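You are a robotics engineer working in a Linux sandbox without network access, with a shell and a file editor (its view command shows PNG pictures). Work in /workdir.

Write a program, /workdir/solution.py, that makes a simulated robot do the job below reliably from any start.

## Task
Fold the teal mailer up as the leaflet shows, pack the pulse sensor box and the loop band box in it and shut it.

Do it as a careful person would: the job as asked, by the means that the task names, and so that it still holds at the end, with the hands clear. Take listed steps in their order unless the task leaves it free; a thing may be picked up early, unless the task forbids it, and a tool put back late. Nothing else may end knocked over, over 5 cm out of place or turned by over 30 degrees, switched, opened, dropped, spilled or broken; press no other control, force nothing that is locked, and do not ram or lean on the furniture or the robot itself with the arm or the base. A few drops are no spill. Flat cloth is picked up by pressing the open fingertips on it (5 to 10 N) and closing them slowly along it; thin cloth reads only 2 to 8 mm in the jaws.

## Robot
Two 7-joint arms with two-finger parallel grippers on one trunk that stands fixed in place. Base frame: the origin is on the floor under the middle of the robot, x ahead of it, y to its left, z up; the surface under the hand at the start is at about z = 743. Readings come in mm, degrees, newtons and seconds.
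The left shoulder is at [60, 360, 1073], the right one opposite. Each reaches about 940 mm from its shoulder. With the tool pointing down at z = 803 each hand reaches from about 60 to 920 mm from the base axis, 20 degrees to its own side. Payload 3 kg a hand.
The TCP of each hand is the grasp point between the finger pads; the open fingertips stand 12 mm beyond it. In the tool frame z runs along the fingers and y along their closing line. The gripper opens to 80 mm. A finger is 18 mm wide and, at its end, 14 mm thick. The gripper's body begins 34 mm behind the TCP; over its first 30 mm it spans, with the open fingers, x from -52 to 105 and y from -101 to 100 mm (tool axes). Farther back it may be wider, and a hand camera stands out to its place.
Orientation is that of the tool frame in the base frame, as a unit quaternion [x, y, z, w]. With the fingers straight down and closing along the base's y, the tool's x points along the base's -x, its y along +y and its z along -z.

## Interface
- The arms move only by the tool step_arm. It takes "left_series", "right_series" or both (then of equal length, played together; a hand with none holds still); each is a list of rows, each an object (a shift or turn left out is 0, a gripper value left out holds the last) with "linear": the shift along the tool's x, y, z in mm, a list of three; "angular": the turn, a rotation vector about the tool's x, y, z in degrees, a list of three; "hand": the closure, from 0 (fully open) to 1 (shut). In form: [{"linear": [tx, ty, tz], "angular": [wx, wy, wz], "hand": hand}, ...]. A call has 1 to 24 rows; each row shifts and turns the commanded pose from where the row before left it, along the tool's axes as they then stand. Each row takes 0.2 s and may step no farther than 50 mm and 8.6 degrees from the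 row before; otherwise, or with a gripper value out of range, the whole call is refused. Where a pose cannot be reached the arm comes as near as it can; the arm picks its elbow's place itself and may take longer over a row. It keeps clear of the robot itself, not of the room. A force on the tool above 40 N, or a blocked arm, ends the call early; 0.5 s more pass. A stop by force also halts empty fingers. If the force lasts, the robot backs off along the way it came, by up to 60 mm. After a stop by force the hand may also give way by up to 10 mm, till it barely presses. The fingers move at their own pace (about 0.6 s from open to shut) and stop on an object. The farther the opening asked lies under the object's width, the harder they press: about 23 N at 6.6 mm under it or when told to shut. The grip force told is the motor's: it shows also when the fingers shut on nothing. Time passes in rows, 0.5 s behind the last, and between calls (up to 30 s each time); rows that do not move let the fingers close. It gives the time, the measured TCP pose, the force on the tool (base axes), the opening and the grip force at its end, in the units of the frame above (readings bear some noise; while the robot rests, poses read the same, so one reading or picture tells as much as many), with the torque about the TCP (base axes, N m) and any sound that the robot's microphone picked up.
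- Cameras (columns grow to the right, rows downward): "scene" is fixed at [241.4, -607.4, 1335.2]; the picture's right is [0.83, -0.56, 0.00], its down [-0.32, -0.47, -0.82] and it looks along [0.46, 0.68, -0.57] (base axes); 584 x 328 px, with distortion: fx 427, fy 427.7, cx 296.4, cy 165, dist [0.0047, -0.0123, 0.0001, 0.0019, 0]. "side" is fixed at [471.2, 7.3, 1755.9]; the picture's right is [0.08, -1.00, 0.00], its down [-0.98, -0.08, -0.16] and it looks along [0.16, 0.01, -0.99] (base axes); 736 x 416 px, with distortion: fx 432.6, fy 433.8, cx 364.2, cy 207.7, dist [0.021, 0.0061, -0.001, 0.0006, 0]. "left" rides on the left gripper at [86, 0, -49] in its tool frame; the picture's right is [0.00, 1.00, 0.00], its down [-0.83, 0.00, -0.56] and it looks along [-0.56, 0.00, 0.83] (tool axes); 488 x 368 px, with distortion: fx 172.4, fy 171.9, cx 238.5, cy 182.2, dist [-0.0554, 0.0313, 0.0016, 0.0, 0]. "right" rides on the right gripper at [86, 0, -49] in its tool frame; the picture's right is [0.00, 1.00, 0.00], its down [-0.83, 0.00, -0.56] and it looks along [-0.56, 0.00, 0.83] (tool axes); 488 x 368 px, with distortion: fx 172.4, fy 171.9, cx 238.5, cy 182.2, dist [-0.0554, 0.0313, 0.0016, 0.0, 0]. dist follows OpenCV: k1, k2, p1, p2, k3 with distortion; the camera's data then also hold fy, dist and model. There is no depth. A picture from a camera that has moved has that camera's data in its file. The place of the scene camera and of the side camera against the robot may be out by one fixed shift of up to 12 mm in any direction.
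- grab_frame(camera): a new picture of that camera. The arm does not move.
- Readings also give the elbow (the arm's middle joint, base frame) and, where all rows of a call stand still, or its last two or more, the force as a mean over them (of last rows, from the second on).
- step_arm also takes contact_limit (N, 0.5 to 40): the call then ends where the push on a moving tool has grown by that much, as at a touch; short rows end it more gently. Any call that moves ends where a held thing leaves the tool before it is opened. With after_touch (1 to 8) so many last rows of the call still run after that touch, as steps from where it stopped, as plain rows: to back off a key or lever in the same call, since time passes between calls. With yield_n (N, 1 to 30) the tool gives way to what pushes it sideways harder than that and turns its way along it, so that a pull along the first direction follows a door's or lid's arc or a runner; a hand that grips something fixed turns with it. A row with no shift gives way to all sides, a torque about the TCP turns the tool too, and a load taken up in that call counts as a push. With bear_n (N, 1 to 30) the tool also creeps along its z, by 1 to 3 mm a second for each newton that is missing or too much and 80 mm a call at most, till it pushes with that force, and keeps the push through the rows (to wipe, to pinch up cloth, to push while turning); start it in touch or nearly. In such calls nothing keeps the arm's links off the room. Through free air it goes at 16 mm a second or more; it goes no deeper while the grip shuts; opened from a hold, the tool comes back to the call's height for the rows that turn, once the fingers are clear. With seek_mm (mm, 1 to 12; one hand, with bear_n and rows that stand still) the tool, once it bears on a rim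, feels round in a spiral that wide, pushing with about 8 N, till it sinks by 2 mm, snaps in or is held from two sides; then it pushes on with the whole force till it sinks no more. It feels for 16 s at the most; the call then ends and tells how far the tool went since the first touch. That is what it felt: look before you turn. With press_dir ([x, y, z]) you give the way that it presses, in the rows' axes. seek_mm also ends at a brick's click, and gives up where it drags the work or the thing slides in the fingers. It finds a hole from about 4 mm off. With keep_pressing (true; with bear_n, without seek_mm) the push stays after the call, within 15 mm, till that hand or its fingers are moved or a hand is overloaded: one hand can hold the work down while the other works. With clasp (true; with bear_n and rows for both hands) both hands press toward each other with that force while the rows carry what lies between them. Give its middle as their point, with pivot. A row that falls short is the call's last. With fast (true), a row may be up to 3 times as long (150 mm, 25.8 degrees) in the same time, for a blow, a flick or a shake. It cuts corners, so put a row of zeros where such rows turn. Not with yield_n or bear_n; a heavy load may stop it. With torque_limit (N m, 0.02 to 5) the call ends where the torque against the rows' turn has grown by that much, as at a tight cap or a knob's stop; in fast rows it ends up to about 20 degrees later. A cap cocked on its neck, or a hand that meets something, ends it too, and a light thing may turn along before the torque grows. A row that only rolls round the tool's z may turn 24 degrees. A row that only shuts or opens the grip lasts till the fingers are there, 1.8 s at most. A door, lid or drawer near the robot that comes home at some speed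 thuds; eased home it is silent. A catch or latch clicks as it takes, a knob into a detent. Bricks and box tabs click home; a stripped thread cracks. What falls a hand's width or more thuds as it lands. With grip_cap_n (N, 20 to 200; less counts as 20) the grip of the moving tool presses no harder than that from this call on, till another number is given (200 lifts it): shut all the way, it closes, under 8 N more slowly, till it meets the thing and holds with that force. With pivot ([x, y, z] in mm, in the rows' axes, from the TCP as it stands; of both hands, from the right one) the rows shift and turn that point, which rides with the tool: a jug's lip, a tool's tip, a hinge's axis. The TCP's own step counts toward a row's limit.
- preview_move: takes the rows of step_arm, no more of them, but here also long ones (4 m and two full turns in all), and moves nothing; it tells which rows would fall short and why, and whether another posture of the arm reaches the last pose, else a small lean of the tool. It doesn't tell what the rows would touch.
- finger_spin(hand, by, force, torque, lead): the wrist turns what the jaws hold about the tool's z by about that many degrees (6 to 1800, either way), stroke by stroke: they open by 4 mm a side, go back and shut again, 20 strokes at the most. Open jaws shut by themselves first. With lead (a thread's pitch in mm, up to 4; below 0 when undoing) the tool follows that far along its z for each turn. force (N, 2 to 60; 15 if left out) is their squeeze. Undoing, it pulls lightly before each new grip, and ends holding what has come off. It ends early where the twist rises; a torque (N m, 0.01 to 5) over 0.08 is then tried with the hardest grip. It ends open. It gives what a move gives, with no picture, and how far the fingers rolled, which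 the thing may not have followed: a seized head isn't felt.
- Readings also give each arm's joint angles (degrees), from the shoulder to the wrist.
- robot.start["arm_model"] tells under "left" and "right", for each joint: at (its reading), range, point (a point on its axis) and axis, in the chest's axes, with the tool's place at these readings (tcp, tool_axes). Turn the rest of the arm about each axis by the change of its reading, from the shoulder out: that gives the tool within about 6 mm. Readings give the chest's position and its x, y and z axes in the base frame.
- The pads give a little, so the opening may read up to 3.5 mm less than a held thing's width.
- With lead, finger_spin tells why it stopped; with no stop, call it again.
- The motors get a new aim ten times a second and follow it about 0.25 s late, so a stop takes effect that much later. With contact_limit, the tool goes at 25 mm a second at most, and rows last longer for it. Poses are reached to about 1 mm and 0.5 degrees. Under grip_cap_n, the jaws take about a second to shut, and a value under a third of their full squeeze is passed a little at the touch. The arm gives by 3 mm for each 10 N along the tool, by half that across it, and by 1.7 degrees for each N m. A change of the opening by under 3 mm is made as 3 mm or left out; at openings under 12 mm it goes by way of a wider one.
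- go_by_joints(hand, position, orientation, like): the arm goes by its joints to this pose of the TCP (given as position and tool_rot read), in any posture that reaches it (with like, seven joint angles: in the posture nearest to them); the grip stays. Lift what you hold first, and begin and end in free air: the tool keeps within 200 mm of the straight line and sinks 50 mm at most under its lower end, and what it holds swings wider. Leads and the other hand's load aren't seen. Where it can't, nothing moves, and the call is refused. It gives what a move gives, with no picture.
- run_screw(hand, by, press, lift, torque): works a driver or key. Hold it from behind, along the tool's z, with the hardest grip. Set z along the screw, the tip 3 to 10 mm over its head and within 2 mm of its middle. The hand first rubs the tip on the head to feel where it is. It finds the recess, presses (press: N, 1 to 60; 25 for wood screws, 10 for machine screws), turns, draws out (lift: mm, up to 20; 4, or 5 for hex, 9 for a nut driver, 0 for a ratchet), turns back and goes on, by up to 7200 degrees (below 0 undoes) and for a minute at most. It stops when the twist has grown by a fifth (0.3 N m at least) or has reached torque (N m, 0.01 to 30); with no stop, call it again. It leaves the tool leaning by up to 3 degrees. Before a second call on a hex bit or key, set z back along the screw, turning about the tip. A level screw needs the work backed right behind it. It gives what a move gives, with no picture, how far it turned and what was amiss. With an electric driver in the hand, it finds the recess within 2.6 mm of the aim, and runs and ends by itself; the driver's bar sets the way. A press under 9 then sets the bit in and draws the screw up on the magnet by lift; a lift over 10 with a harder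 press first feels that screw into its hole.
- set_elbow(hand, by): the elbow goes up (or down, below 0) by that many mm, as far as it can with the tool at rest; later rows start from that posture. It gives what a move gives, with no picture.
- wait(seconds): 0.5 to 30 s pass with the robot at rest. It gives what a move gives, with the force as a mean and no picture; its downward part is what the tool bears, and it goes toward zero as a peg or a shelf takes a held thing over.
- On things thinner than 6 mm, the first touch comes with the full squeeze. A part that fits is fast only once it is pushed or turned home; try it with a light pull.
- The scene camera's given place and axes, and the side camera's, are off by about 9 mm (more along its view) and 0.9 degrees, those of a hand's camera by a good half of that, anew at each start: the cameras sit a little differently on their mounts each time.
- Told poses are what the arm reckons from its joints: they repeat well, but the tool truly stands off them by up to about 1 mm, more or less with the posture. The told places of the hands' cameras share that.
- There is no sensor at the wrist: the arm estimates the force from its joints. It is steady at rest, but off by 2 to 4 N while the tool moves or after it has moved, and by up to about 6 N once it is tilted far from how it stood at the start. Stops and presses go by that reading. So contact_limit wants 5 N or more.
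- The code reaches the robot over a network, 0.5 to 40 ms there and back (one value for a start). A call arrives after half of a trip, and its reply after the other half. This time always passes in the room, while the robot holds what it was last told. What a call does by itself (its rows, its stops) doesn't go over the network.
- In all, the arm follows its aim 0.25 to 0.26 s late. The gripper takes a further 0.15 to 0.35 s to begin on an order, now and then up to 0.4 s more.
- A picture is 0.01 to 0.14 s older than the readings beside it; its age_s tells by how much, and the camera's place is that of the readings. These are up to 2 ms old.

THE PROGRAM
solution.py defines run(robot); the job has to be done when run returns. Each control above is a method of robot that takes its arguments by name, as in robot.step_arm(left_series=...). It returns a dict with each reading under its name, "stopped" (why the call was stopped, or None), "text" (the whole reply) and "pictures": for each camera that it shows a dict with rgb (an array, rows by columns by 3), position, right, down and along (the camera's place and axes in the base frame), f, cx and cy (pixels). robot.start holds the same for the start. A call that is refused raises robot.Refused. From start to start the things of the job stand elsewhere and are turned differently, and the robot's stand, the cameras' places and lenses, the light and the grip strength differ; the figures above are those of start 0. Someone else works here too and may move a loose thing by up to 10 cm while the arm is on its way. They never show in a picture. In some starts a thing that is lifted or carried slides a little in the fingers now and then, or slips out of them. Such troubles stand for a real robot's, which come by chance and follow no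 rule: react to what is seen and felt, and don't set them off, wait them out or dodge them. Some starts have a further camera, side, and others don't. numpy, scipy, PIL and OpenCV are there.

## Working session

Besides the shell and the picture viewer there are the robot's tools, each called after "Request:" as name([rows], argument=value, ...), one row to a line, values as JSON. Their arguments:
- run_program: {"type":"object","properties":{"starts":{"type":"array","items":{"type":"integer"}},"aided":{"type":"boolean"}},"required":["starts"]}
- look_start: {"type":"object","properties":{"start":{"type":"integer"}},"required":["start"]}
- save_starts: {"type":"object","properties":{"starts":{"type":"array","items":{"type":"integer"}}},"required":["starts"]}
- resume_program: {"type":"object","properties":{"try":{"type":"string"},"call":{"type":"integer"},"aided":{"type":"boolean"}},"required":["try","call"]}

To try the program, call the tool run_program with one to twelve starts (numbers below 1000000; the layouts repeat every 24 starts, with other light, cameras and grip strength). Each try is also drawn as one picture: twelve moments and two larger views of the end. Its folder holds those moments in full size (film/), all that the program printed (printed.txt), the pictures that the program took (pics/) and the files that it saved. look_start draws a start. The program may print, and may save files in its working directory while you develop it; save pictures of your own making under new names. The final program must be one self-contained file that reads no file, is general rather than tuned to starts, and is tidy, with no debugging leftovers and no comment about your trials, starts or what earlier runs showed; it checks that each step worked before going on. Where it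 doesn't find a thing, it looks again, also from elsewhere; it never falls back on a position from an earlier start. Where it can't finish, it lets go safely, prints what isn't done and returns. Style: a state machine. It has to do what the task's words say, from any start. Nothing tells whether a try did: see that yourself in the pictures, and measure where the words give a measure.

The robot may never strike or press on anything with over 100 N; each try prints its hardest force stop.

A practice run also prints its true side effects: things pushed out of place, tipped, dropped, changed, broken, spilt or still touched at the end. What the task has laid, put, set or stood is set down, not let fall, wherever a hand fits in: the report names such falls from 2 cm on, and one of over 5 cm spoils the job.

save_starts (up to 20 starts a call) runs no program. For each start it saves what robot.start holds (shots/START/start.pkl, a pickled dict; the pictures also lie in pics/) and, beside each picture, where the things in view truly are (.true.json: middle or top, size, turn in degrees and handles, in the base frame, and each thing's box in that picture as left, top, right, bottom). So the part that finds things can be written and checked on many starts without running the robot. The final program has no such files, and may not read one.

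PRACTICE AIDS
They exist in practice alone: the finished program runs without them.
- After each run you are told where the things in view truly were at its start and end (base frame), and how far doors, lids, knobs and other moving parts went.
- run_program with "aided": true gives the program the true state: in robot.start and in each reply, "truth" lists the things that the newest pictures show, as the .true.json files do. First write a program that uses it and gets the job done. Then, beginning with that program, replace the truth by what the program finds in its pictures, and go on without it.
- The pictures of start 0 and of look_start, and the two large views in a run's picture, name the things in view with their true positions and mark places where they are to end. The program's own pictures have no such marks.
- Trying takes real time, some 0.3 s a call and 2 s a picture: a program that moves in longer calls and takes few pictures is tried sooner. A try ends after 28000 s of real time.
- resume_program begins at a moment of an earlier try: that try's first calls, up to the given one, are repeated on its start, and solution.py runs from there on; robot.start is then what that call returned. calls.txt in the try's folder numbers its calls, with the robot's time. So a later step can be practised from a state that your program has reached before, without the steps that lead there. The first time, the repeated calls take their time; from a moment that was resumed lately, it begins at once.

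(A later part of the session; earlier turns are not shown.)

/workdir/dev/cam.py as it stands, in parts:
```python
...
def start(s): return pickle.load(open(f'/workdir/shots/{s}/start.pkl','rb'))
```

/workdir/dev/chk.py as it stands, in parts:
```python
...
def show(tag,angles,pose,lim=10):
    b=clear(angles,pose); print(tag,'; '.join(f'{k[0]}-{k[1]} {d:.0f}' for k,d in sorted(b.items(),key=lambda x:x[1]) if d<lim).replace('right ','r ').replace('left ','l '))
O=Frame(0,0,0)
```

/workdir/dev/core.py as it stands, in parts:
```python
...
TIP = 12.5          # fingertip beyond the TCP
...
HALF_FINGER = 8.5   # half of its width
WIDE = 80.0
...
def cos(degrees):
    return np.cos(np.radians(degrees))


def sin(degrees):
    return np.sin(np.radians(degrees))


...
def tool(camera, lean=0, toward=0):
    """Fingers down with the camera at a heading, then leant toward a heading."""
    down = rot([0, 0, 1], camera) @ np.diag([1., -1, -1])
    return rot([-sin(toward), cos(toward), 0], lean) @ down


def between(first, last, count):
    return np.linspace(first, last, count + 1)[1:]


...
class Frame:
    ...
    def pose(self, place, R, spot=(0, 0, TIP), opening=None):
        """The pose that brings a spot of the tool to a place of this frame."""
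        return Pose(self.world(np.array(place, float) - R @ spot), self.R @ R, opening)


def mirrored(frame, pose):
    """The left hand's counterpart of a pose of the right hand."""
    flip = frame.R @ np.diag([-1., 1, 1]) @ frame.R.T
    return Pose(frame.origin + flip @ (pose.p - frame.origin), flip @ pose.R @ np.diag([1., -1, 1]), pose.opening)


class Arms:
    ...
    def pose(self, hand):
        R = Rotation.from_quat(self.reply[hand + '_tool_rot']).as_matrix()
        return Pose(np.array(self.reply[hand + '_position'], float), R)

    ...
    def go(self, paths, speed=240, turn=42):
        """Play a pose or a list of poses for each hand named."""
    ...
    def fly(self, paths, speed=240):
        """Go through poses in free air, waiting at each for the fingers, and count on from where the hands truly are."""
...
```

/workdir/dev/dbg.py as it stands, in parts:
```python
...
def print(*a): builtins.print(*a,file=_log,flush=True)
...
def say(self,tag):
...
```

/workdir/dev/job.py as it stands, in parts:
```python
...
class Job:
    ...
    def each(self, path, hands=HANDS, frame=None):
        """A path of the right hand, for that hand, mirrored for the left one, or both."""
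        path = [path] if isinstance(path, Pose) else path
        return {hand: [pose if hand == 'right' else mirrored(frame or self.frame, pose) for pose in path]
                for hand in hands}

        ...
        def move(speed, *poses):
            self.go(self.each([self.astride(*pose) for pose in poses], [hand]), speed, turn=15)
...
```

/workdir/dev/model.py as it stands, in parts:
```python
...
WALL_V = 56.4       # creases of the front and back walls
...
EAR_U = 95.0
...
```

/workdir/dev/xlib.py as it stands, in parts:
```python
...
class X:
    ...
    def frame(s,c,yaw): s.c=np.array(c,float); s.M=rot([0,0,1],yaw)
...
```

```bash
cd /workdir; dev/log '==|!|Trouble|ABORT' | cut -c1-60 | awk '/^#/{print;next}{printf "%s %s %s; ", $1,$3,($2=="=="?"":$0)}END{print ""}'
```

```text
# 064_start25
0 survey ; 8 clear_space ; 23 clear_space ; 23 arrange ; 34 arrange ; 45 arrange ; 56 arrange ; 66 arrange ; 71 raise_back ; 82 raise_back ; 87 raise_front ; 97 raise_front ; 102 crease_front ; 113 crease_front ; 118 crease_back ; 132 crease_back ; 137 bend_ears ; 148 bend_ears ; 164 bend_ears ; 180 bend_ears ; 185 crease_ears ; 198 crease_ears ; 216 crease_ears ; 221 raise_sides ; 228 raise_sides ; 241 raise_sides ; 246 roll_sides ; ! heard:   ! 257 heard: click, click; ! heard:   ! 268 heard: click, click; 273 roll_sides ; 278 pack ; 293 pack ; 313 pack ; 318 fold_wings ; 329 fold_wings ; 345 fold_wings ; 350 shut_lid ; 363 shut_lid ; 368 done ; # 064_start28
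0 survey ; 8 clear_space ; 23 clear_space ; 38 clear_space ; 38 arrange ; 49 arrange ; 60 arrange ; 70 arrange ; 75 raise_back ; 86 raise_back ; 91 raise_front ; 101 raise_front ; 106 crease_front ; 117 crease_front ; 122 crease_back ; 136 crease_back ; 141 bend_ears ; ! stops   ! 149 stops so far: 1, the hardest at 40 N | stopped in ro; Trouble('a ended Trouble('a move ended early: stopped in row 7 (right hand): ; 149 | 149 ABORT | moved 5,0,-1 y3 t0 | F84 B82 lf30 lb37; # 064_start36
0 survey ; 8 clear_space ; 23 clear_space ; 38 clear_space ; 38 arrange ; 49 arrange ; 59 arrange ; 69 arrange ; 74 raise_back ; 85 raise_back ; 90 raise_front ; 100 raise_front ; 105 crease_front ; 116 crease_front ; 121 crease_back ; 135 crease_back ; 140 bend_ears ; 151 bend_ears ; 167 bend_ears ; 172 crease_ears ; 185 crease_ears ; 203 crease_ears ; 208 raise_sides ; 215 raise_sides ; 228 raise_sides ; 233 roll_sides ; ! heard:   ! 244 heard: click, click; ! stopped   ! 250 stopped in row 24 (left hand): the held thing left t; ! heard:   ! 255 heard: click, click; 260 roll_sides ; 265 pack ; 280 pack ; 300 pack ; 305 fold_wings ; 316 fold_wings ; 332 fold_wings ; 337 shut_lid ; 350 shut_lid ; 355 done ; # 064_start44
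0 survey ; 8 clear_space ; ! stopped   ! 19 stopped in row 7 (right hand): the held thing left th; 24 clear_space ; 39 clear_space ; 39 arrange ; 50 arrange ; 61 arrange ; 72 arrange ; 82 arrange ; 92 arrange ; 102 arrange ; 107 raise_back ; 118 raise_back ; 123 raise_front ; 133 raise_front ; 138 crease_front ; 149 crease_front ; 154 crease_back ; 168 crease_back ; 173 bend_ears ; 184 bend_ears ; 200 bend_ears ; 205 crease_ears ; 218 crease_ears ; 236 crease_ears ; 241 raise_sides ; 248 raise_sides ; 261 raise_sides ; 266 roll_sides ; ! heard:   ! 277 heard: click, click; ! heard:   ! 288 heard: click, click; 293 roll_sides ; 298 pack ; ! left   ! 300 left hand out of reach, approached as far as the arm; Trouble('a ended Trouble('a move ended early: out of reach'); 300 | 300 ABORT | ; 
```

```bash
cd /workdir && grep -A14 '== roll_sides' runs/064_start25/log.txt | head -14 | cut -c1-150; grep -E 'bend_ears|free' runs/064_start25/log.txt| cut -c1-150; tail -4 runs/064_start28/log.txt; head -22 runs/064_start44/log.txt | cut -c1-170;  grep -E 'pinch|pressed|seated' runs/064_start44/log.txt| cut -c1-150; tail -4 runs/064_start44/log.txt
```

```text
246 == roll_sides t=573 at [610. -53.] -92 | F88 B84 lf84 lb84 lo17 lt20 li4 rf85 rb82 ro18 rt18 ri6
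249 =upright llag 0.5,-0.6,-1.1 | moved 1,-3,0 y-1 t1 | F88? B84? lf87 lb85 lo69 lt34 li9 rf87 rb86 ro70 rt31 ri12
250 level llag 0.8,-0.6,-0.3 rlag -0.2,0.5,1.2 | moved 1,-1,-1 y-1 t0 | B82 lf90 lb92 lo90 lt77 li14 rf90 rb90 ro90 rt73 ri17
255 pinch rgrip 9.1/37N | B85 lb88 lo82 lt88 li11 rt71 ri109
  ! 257 heard: click, click
257 pressed 19.3 rlag -0.7,1.6,9.0 rgrip 9.5/12N | B88 rt81 ri99
260 seated rlag -1.9,0.6,6.9 | 
266 pinch lgrip 9.3/37N | lo90 lt74 li106
  ! 268 heard: click, click
268 pressed 19.7 llag 1.6,0.4,8.6 lgrip 9.5/12N | moved 2,-1,0 y0 t0 | lt82 li99
271 seated llag 2.1,-0.1,6.0 | moved 1,-2,-1 y0 t0 | lb90 lt88 li93
273 == roll_sides t=629 at [610. -53.] -92 | moved 1,-2,-1 y0 t0 | F89 B89 lf90 lb90 lo90 lt87 li92 rf90 rb90 ro90 rt82 ri98
278 == pack t=634 at [608. -54.] -92 | F89 B89 lf90 lb90 lo90 lt87 li92 rf90 rb90 ro90 rt82 ri98
291 down llag 0.1,1.1,0.7 lgrip 48.6/14N | 
137 == bend_ears t=312 at [616. -62.] -92 rlag 0.0,-0.2,-0.7 | F89 B89 lf-18 lb-18 rf-18 rb-18
143 free rlag 0.3,0.9,3.9 | moved 0,0,-1 y-1 t0 | F88 B85 lf39
146 free | moved 0,0,-1 y-1 t0 | F85 B87 lb38
148 == bend_ears t=335 at [616. -62.] -92 rlag 0.4,-0.4,-1.1 | moved 0,0,-1 y-1 t0 | F85 B87 lf39 lb38 rf-18 rb-18?
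159 free llag -0.7,1.5,3.7 | moved -11,4,-1 y4 t0 | F88 B85 rf27
162 free | moved -13,3,-1 y4 t0 | F86 B87 rf25 rb-15
164 == bend_ears t=364 at [616. -62.] -93 | moved -12,3,-1 y4 t0 | F86 B87 lf39 lb38? rf25 rb-15
175 free llag 0.1,-0.2,3.7 rlag -0.4,0.3,1.4 | rf39
178 free | rb39
180 == bend_ears t=394 at [620. -50.] -89 | F86 B87 lf39 lb38? rf39 rb39
  ! 149 stops so far: 1, the hardest at 40 N | stopped in row 7 (right hand): the force on the tool passed its limit at 40 N (the readings are from after the stop); the commanded pose is now the measured one
Trouble('a move ended early: stopped in row 7 (right hand): the force on the tool passed its limit at 40 N (the readings are from after the stop); the commanded pose is now the measured one')
149 ABORT | moved 5,0,-1 y3 t0 | F84 B82 lf30 lb37
[ 33.  39. -18. 121.  97.  68.  26.] [ 32.  32.   0. 126.  -1.  22.  62.]
0 == survey t=0 | moved 670,-267,-2 y49 t0 | 
8 == clear_space t=9 at [ 670. -267.] 49 | 
  ~ 19 loop band box [ 704. -504.  775.] -> [ 627. -542.  747.] hand 92 last seen 19
  ! 19 stopped in row 7 (right hand): the held thing left the tool; the commanded pose is now the measured one
24 == clear_space t=29 at [ 670. -267.] 49 | 
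39 == clear_space t=44 at [ 670. -267.] 49 | 
39 == arrange t=44 at [ 670. -267.] 49 | 
  ~ 48 teal mailer [ 670. -267.  740.] -> [ 676. -126.  740.] hand 34 last seen 48
  ~ 49 teal mailer [ 676. -126.  740.] -> [ 657. -138.  740.] hand 145 last seen 49
50 == arrange t=68 at [ 670. -267.] 49 llag -0.8,1.0,1.1 rlag 1.1,1.8,1.6 | moved 89,94,-1 y-35 t0 | 
  ~ 59 teal mailer [ 657. -138.  740.] -> [ 645. -121.  740.] hand 85 last seen 59
61 == arrange t=89 at [ 657. -138.] 14 llag -0.5,-0.3,-0.8 rlag -1.3,-0.8,0.7 | moved -14,23,-1 y-40 t0 | 
  ~ 70 teal mailer [ 638. -119.  740.] -> [610. -94. 740.] hand 134 last seen 70
72 == arrange t=109 at [ 638. -119.] -26 rlag 0.4,-1.6,-0.2 | moved -39,13,-1 y-48 t0 | 
  ~ 81 teal mailer [609. -90. 740.] -> [587. -73. 740.] hand 180 last seen 81
82 == arrange t=128 at [609. -90.] -74 llag 0.6,-0.4,-1.0 | moved -23,-17,-1 y-15 t0 | 
92 == arrange t=143 at [586. -73.] -89 rlag 1.1,0.3,0.7 | moved -2,-6,-1 y-3 t0 | 
102 == arrange t=158 at [580. -71.] -92 | moved -1,-3,-1 y-1 t0 | 
107 == raise_back t=164 at [577. -70.] -93 | 
  ~ 110 teal mailer [577. -70. 740.] -> [572. -70. 765.] hand 118 last seen 110
110 tilted llag 0.7,-0.3,1.3 | moved 0,-5,24 y-1 t15 | F-4
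  ~ 112 teal mailer [572. -69. 766.] -> [576. -69. 751.] hand 118 last seen 112
275 pinch rlag -0.1,-0.9,1.0 rgrip 9.1/32N | F86 B86 lo83 lt86 li11 rt68 ri112
277 pressed 21.1 llag 0.4,-0.4,0.9 rlag -1.3,0.6,8.8 rgrip 9.5/11N | F88 B88 rt80 ri100
280 seated rlag -1.4,-0.3,6.2 | rt85 ri95
286 pinch lgrip 9.1/32N | lo90 lt74 li106
288 pressed 20.2 llag 1.1,0.6,9.4 lgrip 9.5/10N | moved 2,0,-1 y0 t0 | lt81 li100
291 seated llag 2.3,0.0,6.3 | lt89 li92
  ! 300 left hand out of reach, approached as far as the arm can: row 7 (row 7: the arm is stretched; short by 13.0 mm and 2.0 degrees)
Trouble('a move ended early: out of reach')
300 ABORT | 
[ 19.  79. -31.  25.  32.  80.  67.] [ 11.   8. -25. 154.  98.  75.  19.]
```

```bash
cd /workdir && grep -A4 '== bend_ears' runs/064_start28/log.txt | cut -c1-150; grep -hE 'bend_ears|free' runs/064_start{36,44}/log.txt runs/063_start6/log.txt | cut -c1-120;  sed -n '156,163p' runs/064_start25/calls.txt | cut -c1-200; ls runs/064_start28/film; cat dev/chk.py dev/trace.py
```

```text
141 == bend_ears t=303 at [521. -65.] -93 llag -0.7,0.3,0.3 | F90 B91 lf-21 lb-21 rf-21 rb-21
147 free llag 1.5,-0.8,0.3 rlag -0.8,1.1,4.2 | moved -0,2,-1 y-1 t0 | F88 B87 lf40
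  ! 149 stops so far: 1, the hardest at 40 N | stopped in row 7 (right hand): the force on the tool passed its limit at 40 N (the readings are from af
Trouble('a move ended early: stopped in row 7 (right hand): the force on the tool passed its limit at 40 N (the readings are from after the stop); the
149 ABORT | moved 5,0,-1 y3 t0 | F84 B82 lf30 lb37
140 == bend_ears t=310 at [560. -69.] -87 | F89 B92 lf-21 lb-24 rf-21 rb-24
146 free llag 0.9,-0.2,0.4 rlag -0.2,0.3,4.0 | moved 3,3,-1 y-2 t0 | F87 B88 lf36
149 free | moved 5,2,-1 y-2 t0 | F84 B91 lb36
151 == bend_ears t=333 at [560. -69.] -87 | moved 5,2,-1 y-2 t0 | F84 B91 lf35 lb36 rf-21 rb-24?
162 free llag 1.5,1.4,4.4 rlag 0.4,-0.4,0.8 | moved -1,2,-1 y2 t0 | F87 B87 rf38
165 free rlag -1.3,0.1,0.6 | moved -1,2,-1 y1 t0 | F82 B90 rf28 rb39
167 == bend_ears t=365 at [562. -74.] -89 llag -0.8,0.8,-0.2 | moved -2,2,-1 y1 t0 | F82 B90 lf35 lb36? rf28 rb39
173 == bend_ears t=367 at [585. -67.] -90 | F90 B91 lf-20 lb-22 rf-20 rb-22
179 free rlag -1.0,1.3,3.8 | moved 0,1,-1 y-1 t0 | F88 B86 lf39
182 free | moved 1,1,-1 y-1 t0 | F84 lb39
184 == bend_ears t=391 at [585. -67.] -90 rlag -1.4,0.2,-0.5 | moved 1,1,-1 y-1 t0 | F84 B87 lf38 lb39 rf-20 rb-22?
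195 free llag 0.8,0.4,4.2 | moved -0,1,-1 y1 t0 | F88 rf39
198 free | moved 0,0,-1 y1 t0 | F84 B89 rb39
200 == bend_ears t=421 at [586. -68.] -91 rlag 0.1,0.0,-1.1 | moved 0,0,-1 y1 t0 | F84 B89 lf38 lb39? rf38 rb39
130 == bend_ears t=279 at [542. -68.] -89 | F91 B91 lf-23 lb-23 rf-23 rb-23
136 free llag 0.3,-0.3,0.8 rlag -0.6,1.0,4.7 | moved 0,1,-0 y-1 t0 | F88 B87 lf39
139 free | moved 0,1,-0 y-1 t0 | F84 lb38
141 == bend_ears t=302 at [542. -68.] -89 | moved 0,1,-0 y-1 t0 | F84 B88 lf38 lb38 rf-23 rb-23?
152 free llag 0.0,0.8,4.7 | moved 0,2,0 y1 t0 | F88 rf38
155 free | moved 0,1,0 y1 t0 | F84 B89 rb37
157 == bend_ears t=331 at [543. -68.] -90 llag -0.9,0.5,-1.2 | moved 0,1,0 y1 t0 | F84 B89 lf38 lb38? rf38 rb37
156 349.8 s step_arm
157 351.7 s step_arm
158 354.0 s step_arm
159 355.4 s step_arm
160 357.5 s step_arm
161 359.8 s step_arm
162 361.2 s step_arm
163 363.3 s step_arm
00_0s.png
01_18s.png
02_38s.png
03_57s.png
04_80s.png
05_98s.png
06_118s.png
07_141s.png
08_171s.png
09_224s.png
10_265s.png
11_321s.png
for f in ('core','model','eyes','job'): exec(open(f'/workdir/dev/{f}.py').read())
np.set_printoptions(suppress=True,linewidth=200,precision=1)
PTS={}
for n,p in PANELS.items():
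    o=p.outline; g=np.mgrid[o[:,0].min():o[:,0].max():5,o[:,1].min():o[:,1].max():5].reshape(2,-1).T
    g=[q for q in g if cv2.pointPolygonTest(o.astype('f4'),tuple(map(float,q)),0)>0]
    e=[np.linspace(a,b,int(np.linalg.norm(a-b)/2)+2) for a,b in zip(o,np.roll(o,1,0))]
    g=np.vstack(e+g); PTS[n]=np.c_[g,np.full(len(g),1.5)]
def bx(q,lo,hi):
    d=np.maximum(np.array(lo)-q,q-np.array(hi)); return np.linalg.norm(np.maximum(d,0),axis=1)+np.minimum(d.max(1),0)
def sdf(q,o):
    y=abs(q[:,1])-o/2; th=np.interp(q[:,2],[-25,-5,12],[24,14.5,13.5]); f=np.c_[q[:,0],np.where(y>th/2,y-th+13.5,np.minimum(y,6.7)),q[:,2]]
    r=np.c_[np.hypot(q[:,0],q[:,1]),0*y,q[:,2]]
    return dict(finger=bx(f,(-8.7,0,-34),(8.7,13.5,12.3)),body=np.minimum(bx(q,(-18,-97,-105),(18,97,-34)),bx(q,(-21,-102,-105),(21,102,-41))),
      block=bx(q,(-52,-17,-79),(0,17,-44)),cam=np.minimum(bx(q,(76,-14,-84),(107,14,-50)),bx(q,(20,-8,-98),(80,8,-68))),link=bx(r,(-43,-99,-297),(44,99,-105)))
def clear(angles,pose,o=None):
    pl=fold(angles); best={}
    for n in PANELS:
        R,t=pl[n]; q=(PTS[n]@R.T+t-pose.p)@pose.R
        for k,d in sdf(q,pose.opening if o is None else o).items(): best[k,n]=d.min()
    c=np.array([(95,14,-50),(95,-14,-50),(107,0,-71),*[(a,b,z) for a in(-21,21) for b in(-100,100) for z in(-38,-105)],(-52,0,-44)])
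    best['body','table']=(c@pose.R.T+pose.p)[:,2].min()
    return best
def show(tag,angles,pose,lim=10):
    b=clear(angles,pose); print(tag,'; '.join(f'{k[0]}-{k[1]} {d:.0f}' for k,d in sorted(b.items(),key=lambda x:x[1]) if d<lim).replace('right ','r ').replace('left ','l '))
O=Frame(0,0,0)
# usage in scripts: P=trace('state') -> list of (right-hand or left-mirrored) pose lists per go/fly call
exec(open('/workdir/dev/chk.py').read())
def trace(state,*a):
    j=Job.__new__(Job); j.frame=j.room=O; P=[]; j.angles={}
    j.go=j.fly=lambda p,**k:P.append({h:[v] if isinstance(v,Pose) else v for h,v in p.items()}); j.view=j.say=j.look=j.rise=j.stand_by=lambda *a,**k:0
    class A_: wait=shifted=grip=lambda *a:0
    j.arms=A_()
    try: getattr(j,state)(*a)
    except Exception as e: print(repr(e))
    return P
```

```bash
cd /workdir && cat > /tmp/c.py <<'E'
exec(open('/workdir/dev/chk.py').read())
def sweep(end, angle, out=0):
    v = WALL_V - 40 * sin(angle) + 1.5 * cos(angle)
    return O.pose([EAR_U + 40 * cos(angle) + out, end * v, 37], tool(180, 62, 0),(HALF_FINGER, end * min(v, WIDE) / 2, TIP), min(v, WIDE))
hold=mirrored(O,O.pose([5,0,3],tool(-90-26),opening=WIDE))
for a in (-55,-20,0,20,40,60,70,80):
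    A={'front wall':89,'back wall':89,'right front ear':max(a,-20),'right back ear':-20,'left front ear':39,'left back ear':39}
    show(a,A,sweep(-1,a),14); show('   H',A,hold,8)
for a in (-55,-20,0,20,40,60,70,80):
    A={'front wall':89,'back wall':89,'right back ear':max(a,-20),'right front ear':39,'left front ear':39,'left back ear':39}
    show(a,A,sweep(1,a),14); show('   H',A,hold,8)
E
python3 /tmp/c.py
```

```text
-55 block-r inner wall 9; body-table 10
   H body-back wall -5; body-lid -4; body-front wall -4; finger-floor 2; block-back wall 3; block-lid 3; body-l front ear 4; cam-front wall 6; body-r lid wing 6
-20 finger-r front ear -3; block-r inner wall 9; body-table 10
   H body-back wall -5; body-lid -4; body-front wall -4; finger-floor 2; block-back wall 3; block-lid 3; body-l front ear 4; cam-front wall 6; body-r lid wing 6
0 finger-r front ear 1; block-r inner wall 9; body-table 10
   H body-back wall -5; body-lid -4; body-front wall -4; finger-floor 2; block-back wall 3; block-lid 3; body-l front ear 4; cam-front wall 6; body-r lid wing 6
20 finger-r front ear 1; block-r inner wall 9; body-table 10
   H body-back wall -5; body-lid -4; body-front wall -4; finger-floor 2; block-back wall 3; block-lid 3; body-l front ear 4; cam-front wall 6; body-r lid wing 6
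40 finger-r front ear 1; block-r inner wall 9; body-table 10
   H body-back wall -5; body-lid -4; body-front wall -4; finger-floor 2; block-back wall 3; block-lid 3; body-l front ear 4; cam-front wall 6; body-r lid wing 6
60 finger-r front ear 1; block-r inner wall 9; body-table 10
   H body-back wall -5; body-lid -4; body-front wall -4; finger-floor 2; block-back wall 3; block-lid 3; body-l front ear 4; cam-front wall 6; body-r lid wing 6
70 finger-r front ear 1; block-r inner wall 9; body-table 10; body-r back ear 13
   H body-back wall -5; body-lid -4; body-front wall -4; finger-floor 2; block-back wall 3; block-lid 3; body-l front ear 4; cam-front wall 6; body-r lid wing 6
80 finger-r front ear 1; body-r back ear 7; block-r inner wall 9; body-table 10
   H body-back wall -5; body-lid -4; body-front wall -4; finger-floor 2; block-back wall 3; block-lid 3; body-l front ear 4; cam-front wall 6; body-r lid wing 6
-55 cam-r lid wing -5; block-r inner wall 9; body-table 10
   H body-back wall -5; body-lid -4; body-front wall -4; finger-floor 2; block-back wall 3; block-lid 3; body-l front ear 4; cam-front wall 6; body-r lid wing 6
-20 finger-r back ear -3; block-r inner wall 9; body-table 10; cam-r lid wing 11; finger-r front ear 11
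   H body-back wall -5; body-lid -4; body-front wall -4; finger-floor 2; block-back wall 3; block-lid 3; body-l front ear 4; cam-front wall 6; body-r lid wing 6
0 finger-r back ear 1; block-r inner wall 9; body-table 10; finger-r front ear 11
   H body-back wall -5; body-lid -4; body-front wall -4; finger-floor 2; block-back wall 3; block-lid 3; body-l front ear 4; cam-front wall 6; body-r lid wing 6
20 finger-r back ear 1; block-r inner wall 9; body-table 10; finger-r front ear 11
   H body-back wall -5; body-lid -4; body-front wall -4; finger-floor 2; block-back wall 3; block-lid 3; body-l front ear 4; cam-front wall 6; body-r lid wing 6
40 finger-r back ear 1; block-r inner wall 9; body-table 10; finger-r front ear 11
   H body-back wall -5; body-lid -4; body-front wall -4; finger-floor 2; block-back wall 3; block-lid 3; body-l front ear 4; cam-front wall 6; body-r lid wing 6
60 finger-r back ear 1; finger-r front ear 9; block-r inner wall 9; body-table 10
   H body-back wall -5; body-lid -4; body-front wall -4; finger-floor 2; block-back wall 3; block-lid 3; body-l front ear 4; cam-front wall 6; body-r lid wing 6
70 finger-r back ear 1; finger-r front ear 6; block-r inner wall 9; body-table 10
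   H body-back wall -5; body-lid -4; body-front wall -4; finger-floor 2; block-back wall 3; block-lid 3; body-l front ear 4; cam-front wall 6; body-r lid wing 6
80 finger-r back ear 1; finger-r front ear 3; block-r inner wall 9; body-table 10; body-r front ear 14
   H body-back wall -5; body-lid -4; body-front wall -4; finger-floor 2; block-back wall 3; block-lid 3; body-l front ear 4; body-r back ear 5; cam-front wall 6; body-r lid wing 6
```

View /workdir/runs/064_start28/film.png

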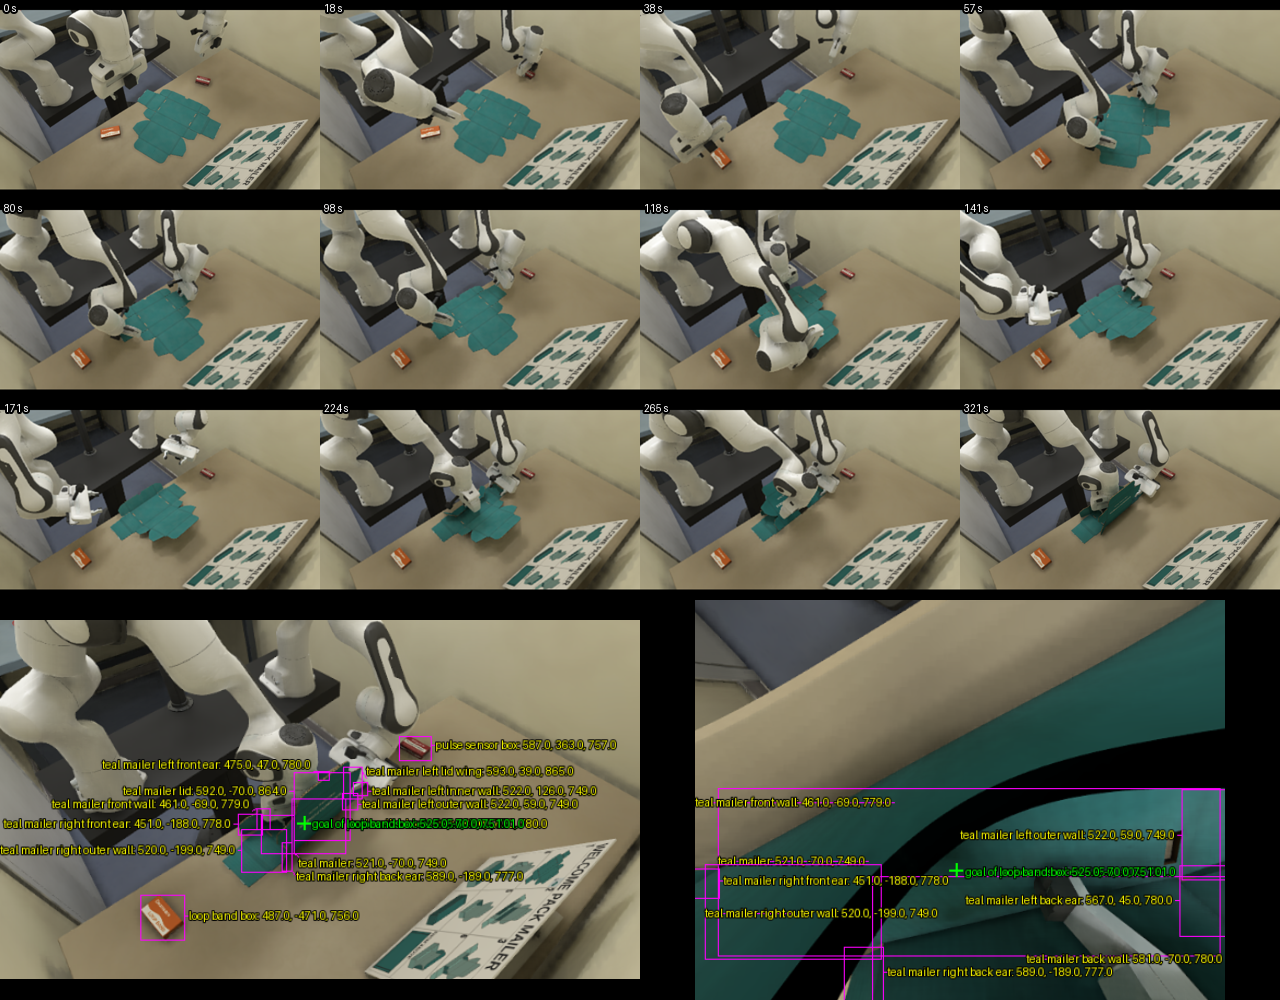

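```bash
cd /workdir && grep -H '~.* box' runs/06[34]*/log.txt | cut -c6-130 | awk '$(NF-3)>40'; python3 - <<'E'
import pickle
P=pickle.load(open('/workdir/runs/064_start25/pics.pkl','rb'))
print(len(P)); print([(c,cam[0],s[:9]) for c,cam,p,T,s,h in P if cam=='left']); print({k:v for k,v in P[0][2].items() if k!='rgb'}); print(P[0][3]['teal mailer']); print(P[0][3]['pulse sensor box']);print(P[0][3]['lid'])
E
```

```text
063_start6/log.txt:  ~ 27 loop band box [ 668. -309.  750.] -> [ 717. -324.  750.] hand 45 last seen 27
064_start44/log.txt:  ~ 19 loop band box [ 704. -504.  775.] -> [ 627. -542.  747.] hand 92 last seen 19
57
[(3, 'l', 'survey'), (7, 'l', 'survey'), (27, 'l', 'arrange'), (38, 'l', 'arrange'), (49, 'l', 'arrange'), (60, 'l', 'arrange'), (70, 'l', 'arrange'), (86, 'l', 'raise_bac'), (101, 'l', 'raise_fro'), (117, 'l', 'crease_fr'), (136, 'l', 'crease_ba'), (152, 'l', 'bend_ears'), (168, 'l', 'bend_ears'), (184, 'l', 'bend_ears'), (202, 'l', 'crease_ea'), (220, 'l', 'crease_ea'), (232, 'l', 'raise_sid'), (245, 'l', 'raise_sid'), (277, 'l', 'roll_side'), (281, 'l', 'pack'), (283, 'l', 'pack'), (290, 'l', 'pack'), (297, 'l', 'pack'), (317, 'l', 'pack'), (333, 'l', 'fold_wing'), (349, 'l', 'fold_wing'), (367, 'l', 'shut_lid')]
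{'position': array([ 653. ,  189.4, 1094.2]), 'right': array([-2.1e-03,  1.0e+00,  3.0e-04]), 'down': array([0.9937, 0.002 , 0.112 ]), 'along': array([ 1.120e-01,  5.000e-04, -9.937e-01]), 'f': 172.4, 'cx': 238.5, 'cy': 182.2, 'fy': 171.9, 'dist': array([-0.0554,  0.0313,  0.0016,  0.    ,  0.    ]), 'model': 'radial', 'age_s': 0.108}
{'name': 'teal mailer', 'centre': [687.0, -41.0, 741.0], 'size': [196.0, 113.0, 3.0], 'yaw': 126.0, 'tilt': 0, 'foot_top_z': [740.0, 743.0], 'age': 0}
{'name': 'pulse sensor box', 'centre': [689.0, 348.0, 749.0], 'size': [80.0, 50.0, 18.0], 'yaw': 80.0, 'tilt': 0, 'foot_top_z': [740.0, 758.0], 'age': 0}
{'name': 'teal mailer lid', 'centre': [547.0, -142.0, 741.0], 'moves': 'turns', 'axis': [-0.59, 0.81, 0.0], 'pivot': [592.0, -110.0, 741.0], 'now': -0.0, 'shut_open': [90.0, 0.0], 'age': 0}
```

```bash
cd /workdir && dev/rep dev/job.py <<'E'
        def sweep(end, angle, out=0):
            v = WALL_V - 40 * sin(angle) + 1.5 * cos(angle)
            return self.frame.pose([EAR_U + 40 * cos(angle) + out, end * v, 37], tool(180, 62, 0),
                                   (HALF_FINGER, end * min(v, WIDE) / 2, TIP), min(v, WIDE))
=====
        def sweep(end, angle, out=0, opening=18):
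            place = [EAR_U + 40 * cos(angle) + out, end * (WALL_V - 40 * sin(angle) + 1.5 * cos(angle)), 37]
            return self.frame.pose(place, tool(180, 62, 0), (HALF_FINGER, end * opening / 2, TIP), opening)
#####
            self.fly(self.each([sweep(end, -55, 50), sweep(end, -55)], worker))
            self.go(self.each([sweep(end, a) for a in between(-55, 80, 6)], worker), speed=50)
=====
            self.fly(self.each([sweep(end, -45, 55, WIDE), sweep(end, -45, 8, WIDE), sweep(end, 5)], worker))
            self.say('closed')
            self.go(self.each([sweep(end, a) for a in between(5, 80, 4)], worker), speed=35)
#####
        move(8, (75, 11, 40))
=====
        move(8, (75, 7, 40))
E
cat > dev/data.py <<'E'
import pickle,glob,numpy as np,cv2
def load(run): return pickle.load(open(glob.glob(f'/workdir/runs/{run}*')[0]+'/pics.pkl','rb'))
def mont(ims,cols,out,scale=1):
    ims=[cv2.resize(i,None,fx=scale,fy=scale,interpolation=cv2.INTER_AREA if scale<1 else cv2.INTER_CUBIC) for i in ims]
    h,w=max(i.shape[0] for i in ims),max(i.shape[1] for i in ims); M=np.zeros((h*((len(ims)+cols-1)//cols),w*cols,3),np.uint8)
    for k,i in enumerate(ims): M[k//cols*h:k//cols*h+i.shape[0],k%cols*w:k%cols*w+i.shape[1]]=i if i.ndim==3 else i[...,None]
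    cv2.imwrite(out,M[...,::-1])
E
python3 - <<'E'
import sys; sys.path.insert(0,'/workdir/dev')
from data import *
P=load('064_start25'); D={c:p['rgb'] for c,cam,p,*_ in P}
mont([D[c] for c in (3,8,71,87,102,137,185,246,350)],3,'/tmp/a.png')
E
```

```text
Traceback (most recent call last):
  File "/workdir/dev/rep", line 4, in <module>
    f='/workdir/dev/'+sys.argv[1]; s=open(f).read()
                                     ~~~~^^^
FileNotFoundError: [Errno 2] No such file or directory: '/workdir/dev/dev/job.py'
```

View /tmp/a.png

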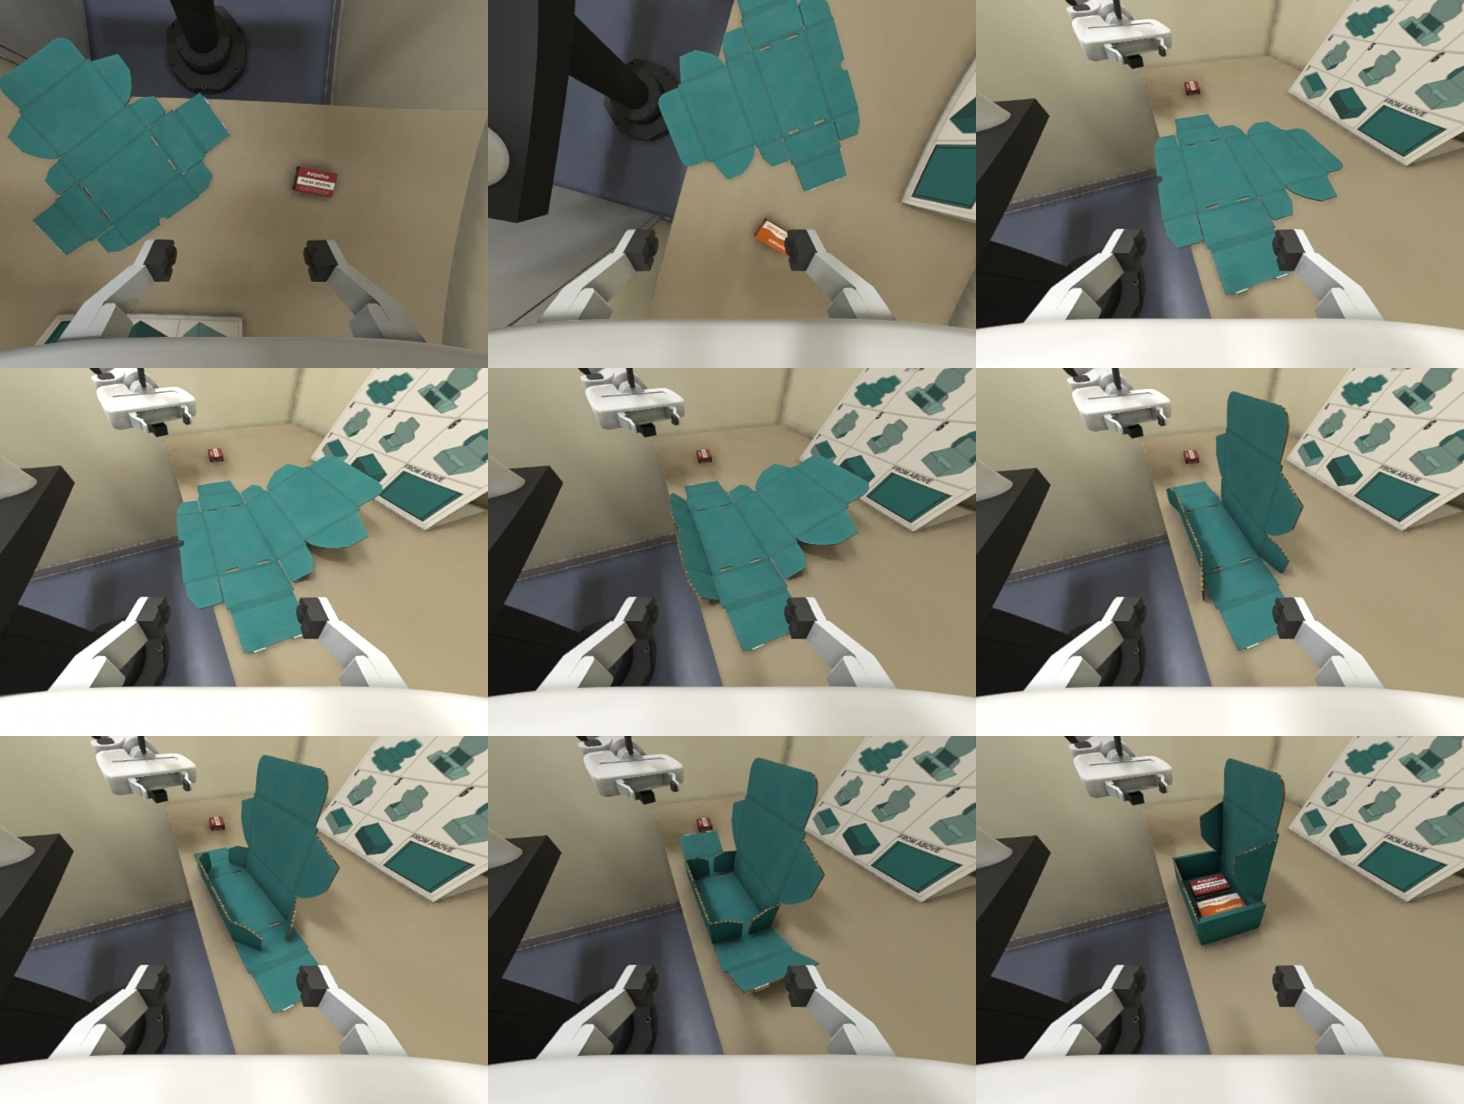

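```bash
cd /workdir && dev/rep job.py <<'E'
        def sweep(end, angle, out=0):
            v = WALL_V - 40 * sin(angle) + 1.5 * cos(angle)
            return self.frame.pose([EAR_U + 40 * cos(angle) + out, end * v, 37], tool(180, 62, 0),
                                   (HALF_FINGER, end * min(v, WIDE) / 2, TIP), min(v, WIDE))
=====
        def sweep(end, angle, out=0, opening=18):
            place = [EAR_U + 40 * cos(angle) + out, end * (WALL_V - 40 * sin(angle) + 1.5 * cos(angle)), 37]
            return self.frame.pose(place, tool(180, 62, 0), (HALF_FINGER, end * opening / 2, TIP), opening)
#####
            self.fly(self.each([sweep(end, -55, 50), sweep(end, -55)], worker))
            self.go(self.each([sweep(end, a) for a in between(-55, 80, 6)], worker), speed=50)
=====
            self.fly(self.each([sweep(end, -45, 55, WIDE), sweep(end, -45, 8, WIDE), sweep(end, 5)], worker))
            self.say('closed')
            self.go(self.each([sweep(end, a) for a in between(5, 80, 4)], worker), speed=35)
#####
        move(8, (75, 11, 40))
=====
        move(8, (75, 7, 40))
E
python3 - <<'E'
import sys; sys.path.insert(0,'/workdir/dev')
from data import *
from scipy.spatial.transform import Rotation as Ro
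P=load('064_start25'); D={c:p['rgb'] for c,cam,p,*_ in P}
def three(i):
    i=i[10:290,170:390]; f=i.astype('f4'); d=f[...,1]-f[...,0]; t=np.log((f[...,1]+4)/(f[...,0]+4))
    return [i,np.clip(d*2+60,0,255).astype('u1'),np.clip(t*170+50,0,255).astype('u1')]
mont(three(D[185])[:2]+three(D[349])[:2],2,'/tmp/a.png',2.5)
for f in sorted(glob.glob('/workdir/shots/*/start.pkl'))[:24:3]:
    s=pickle.load(open(f,'rb')); p=s['pictures']['left']; R=Ro.from_quat(s['left_tool_rot']).as_matrix()
    print(f.split('/')[-2],p['rgb'].shape,p['f'],((p['position']-np.array(s['left_position']))@R).round(),(p['along']@R).round(2),p['dist'],p['model'])
E
```

```text
0 (368, 488, 3) 172.4 [ 86.   0. -49.] [-0.56 -0.    0.83] [-0.0554  0.0313  0.0016  0.      0.    ] radial
11 (368, 488, 3) 172.4 [ 85.  -0. -49.] [-0.56 -0.    0.83] [-0.0554  0.0313  0.0016  0.      0.    ] radial
14 (368, 488, 3) 172.4 [ 86.  -0. -49.] [-0.56 -0.    0.83] [-0.0554  0.0313  0.0016  0.      0.    ] radial
17 (368, 488, 3) 172.4 [ 85.  -0. -49.] [-0.56 -0.    0.83] [-0.0554  0.0313  0.0016  0.      0.    ] radial
2 (368, 488, 3) 172.4 [ 86.  -0. -48.] [-0.56 -0.    0.83] [-0.0554  0.0313  0.0016  0.      0.    ] radial
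22 (368, 488, 3) 172.4 [ 86.  -0. -49.] [-0.56 -0.    0.83] [-0.0554  0.0313  0.0016  0.      0.    ] radial
4 (368, 488, 3) 172.4 [ 86.  -0. -49.] [-0.56 -0.    0.83] [-0.0554  0.0313  0.0016  0.      0.    ] radial
7 (368, 488, 3) 172.4 [ 85.  -0. -49.] [-0.56 -0.    0.83] [-0.0554  0.0313  0.0016  0.      0.    ] radial
```

View /tmp/a.png

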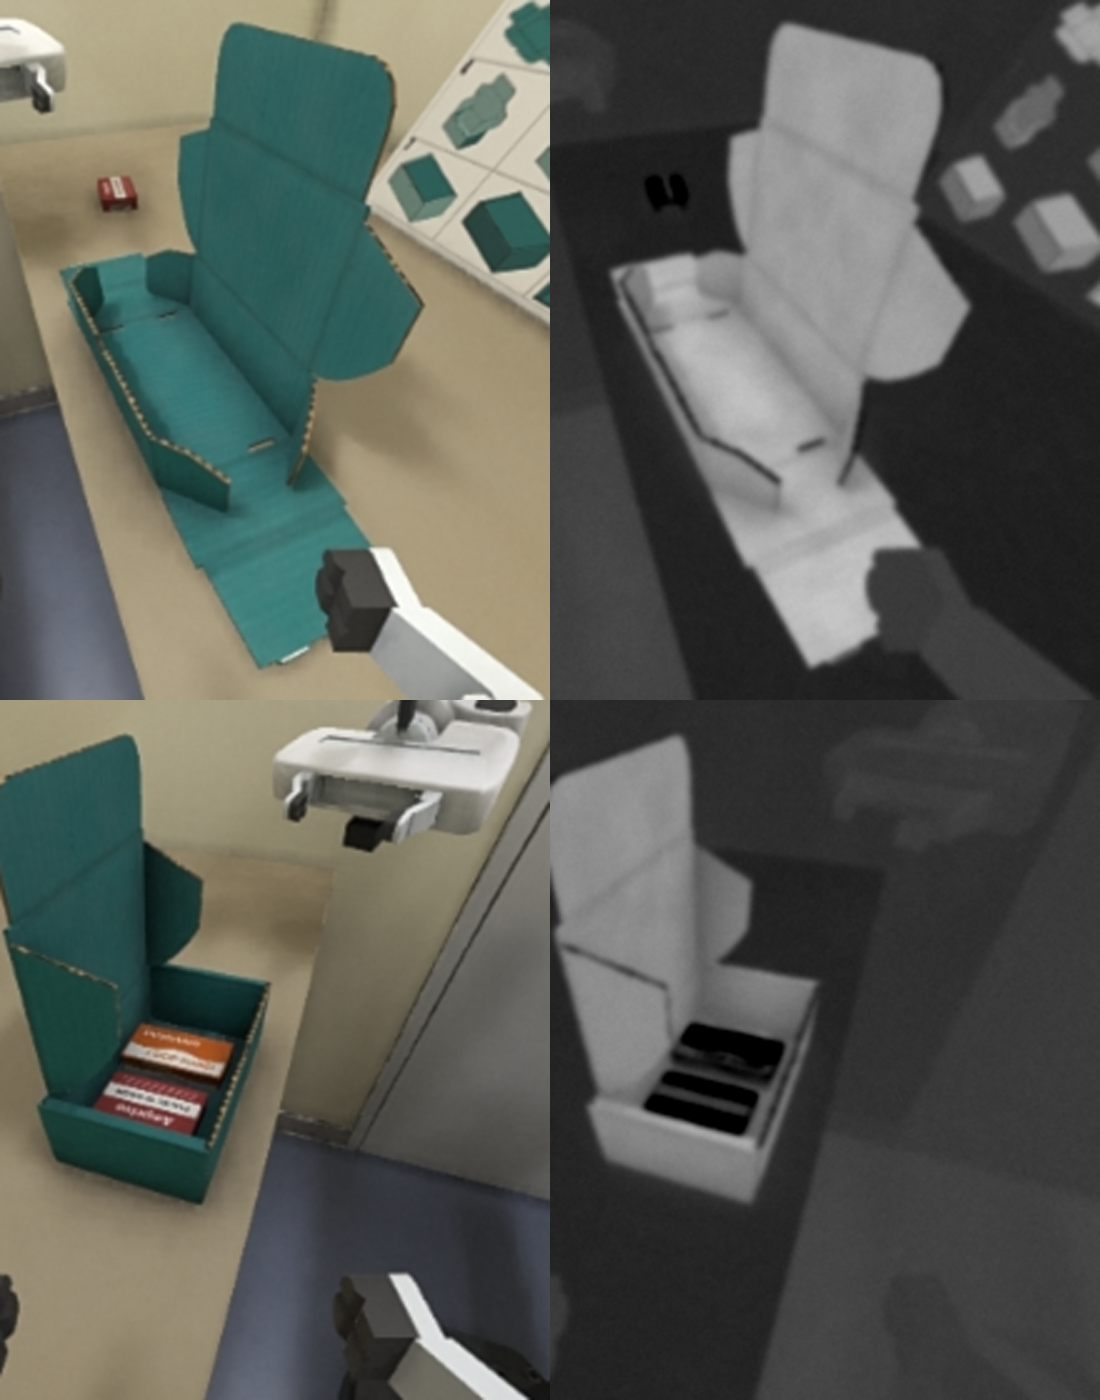

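```bash
cd /workdir && python3 - <<'E'
import sys; sys.path.insert(0,'/workdir/dev')
from data import *
P=load('064_start25'); D={c:p['rgb'] for c,cam,p,*_ in P}
print([c for c,cam,p,T,s,h in P if s=='pack' and cam=='right'])
r=[c for c,cam,p,T,s,h in P if s=='pack' and cam=='right']
mont([D[c] for c in (281,283,290,r[2],r[3],368)],3,'/tmp/a.png',.85)
E
```

```text
[298, 301, 303, 310, 318]
```

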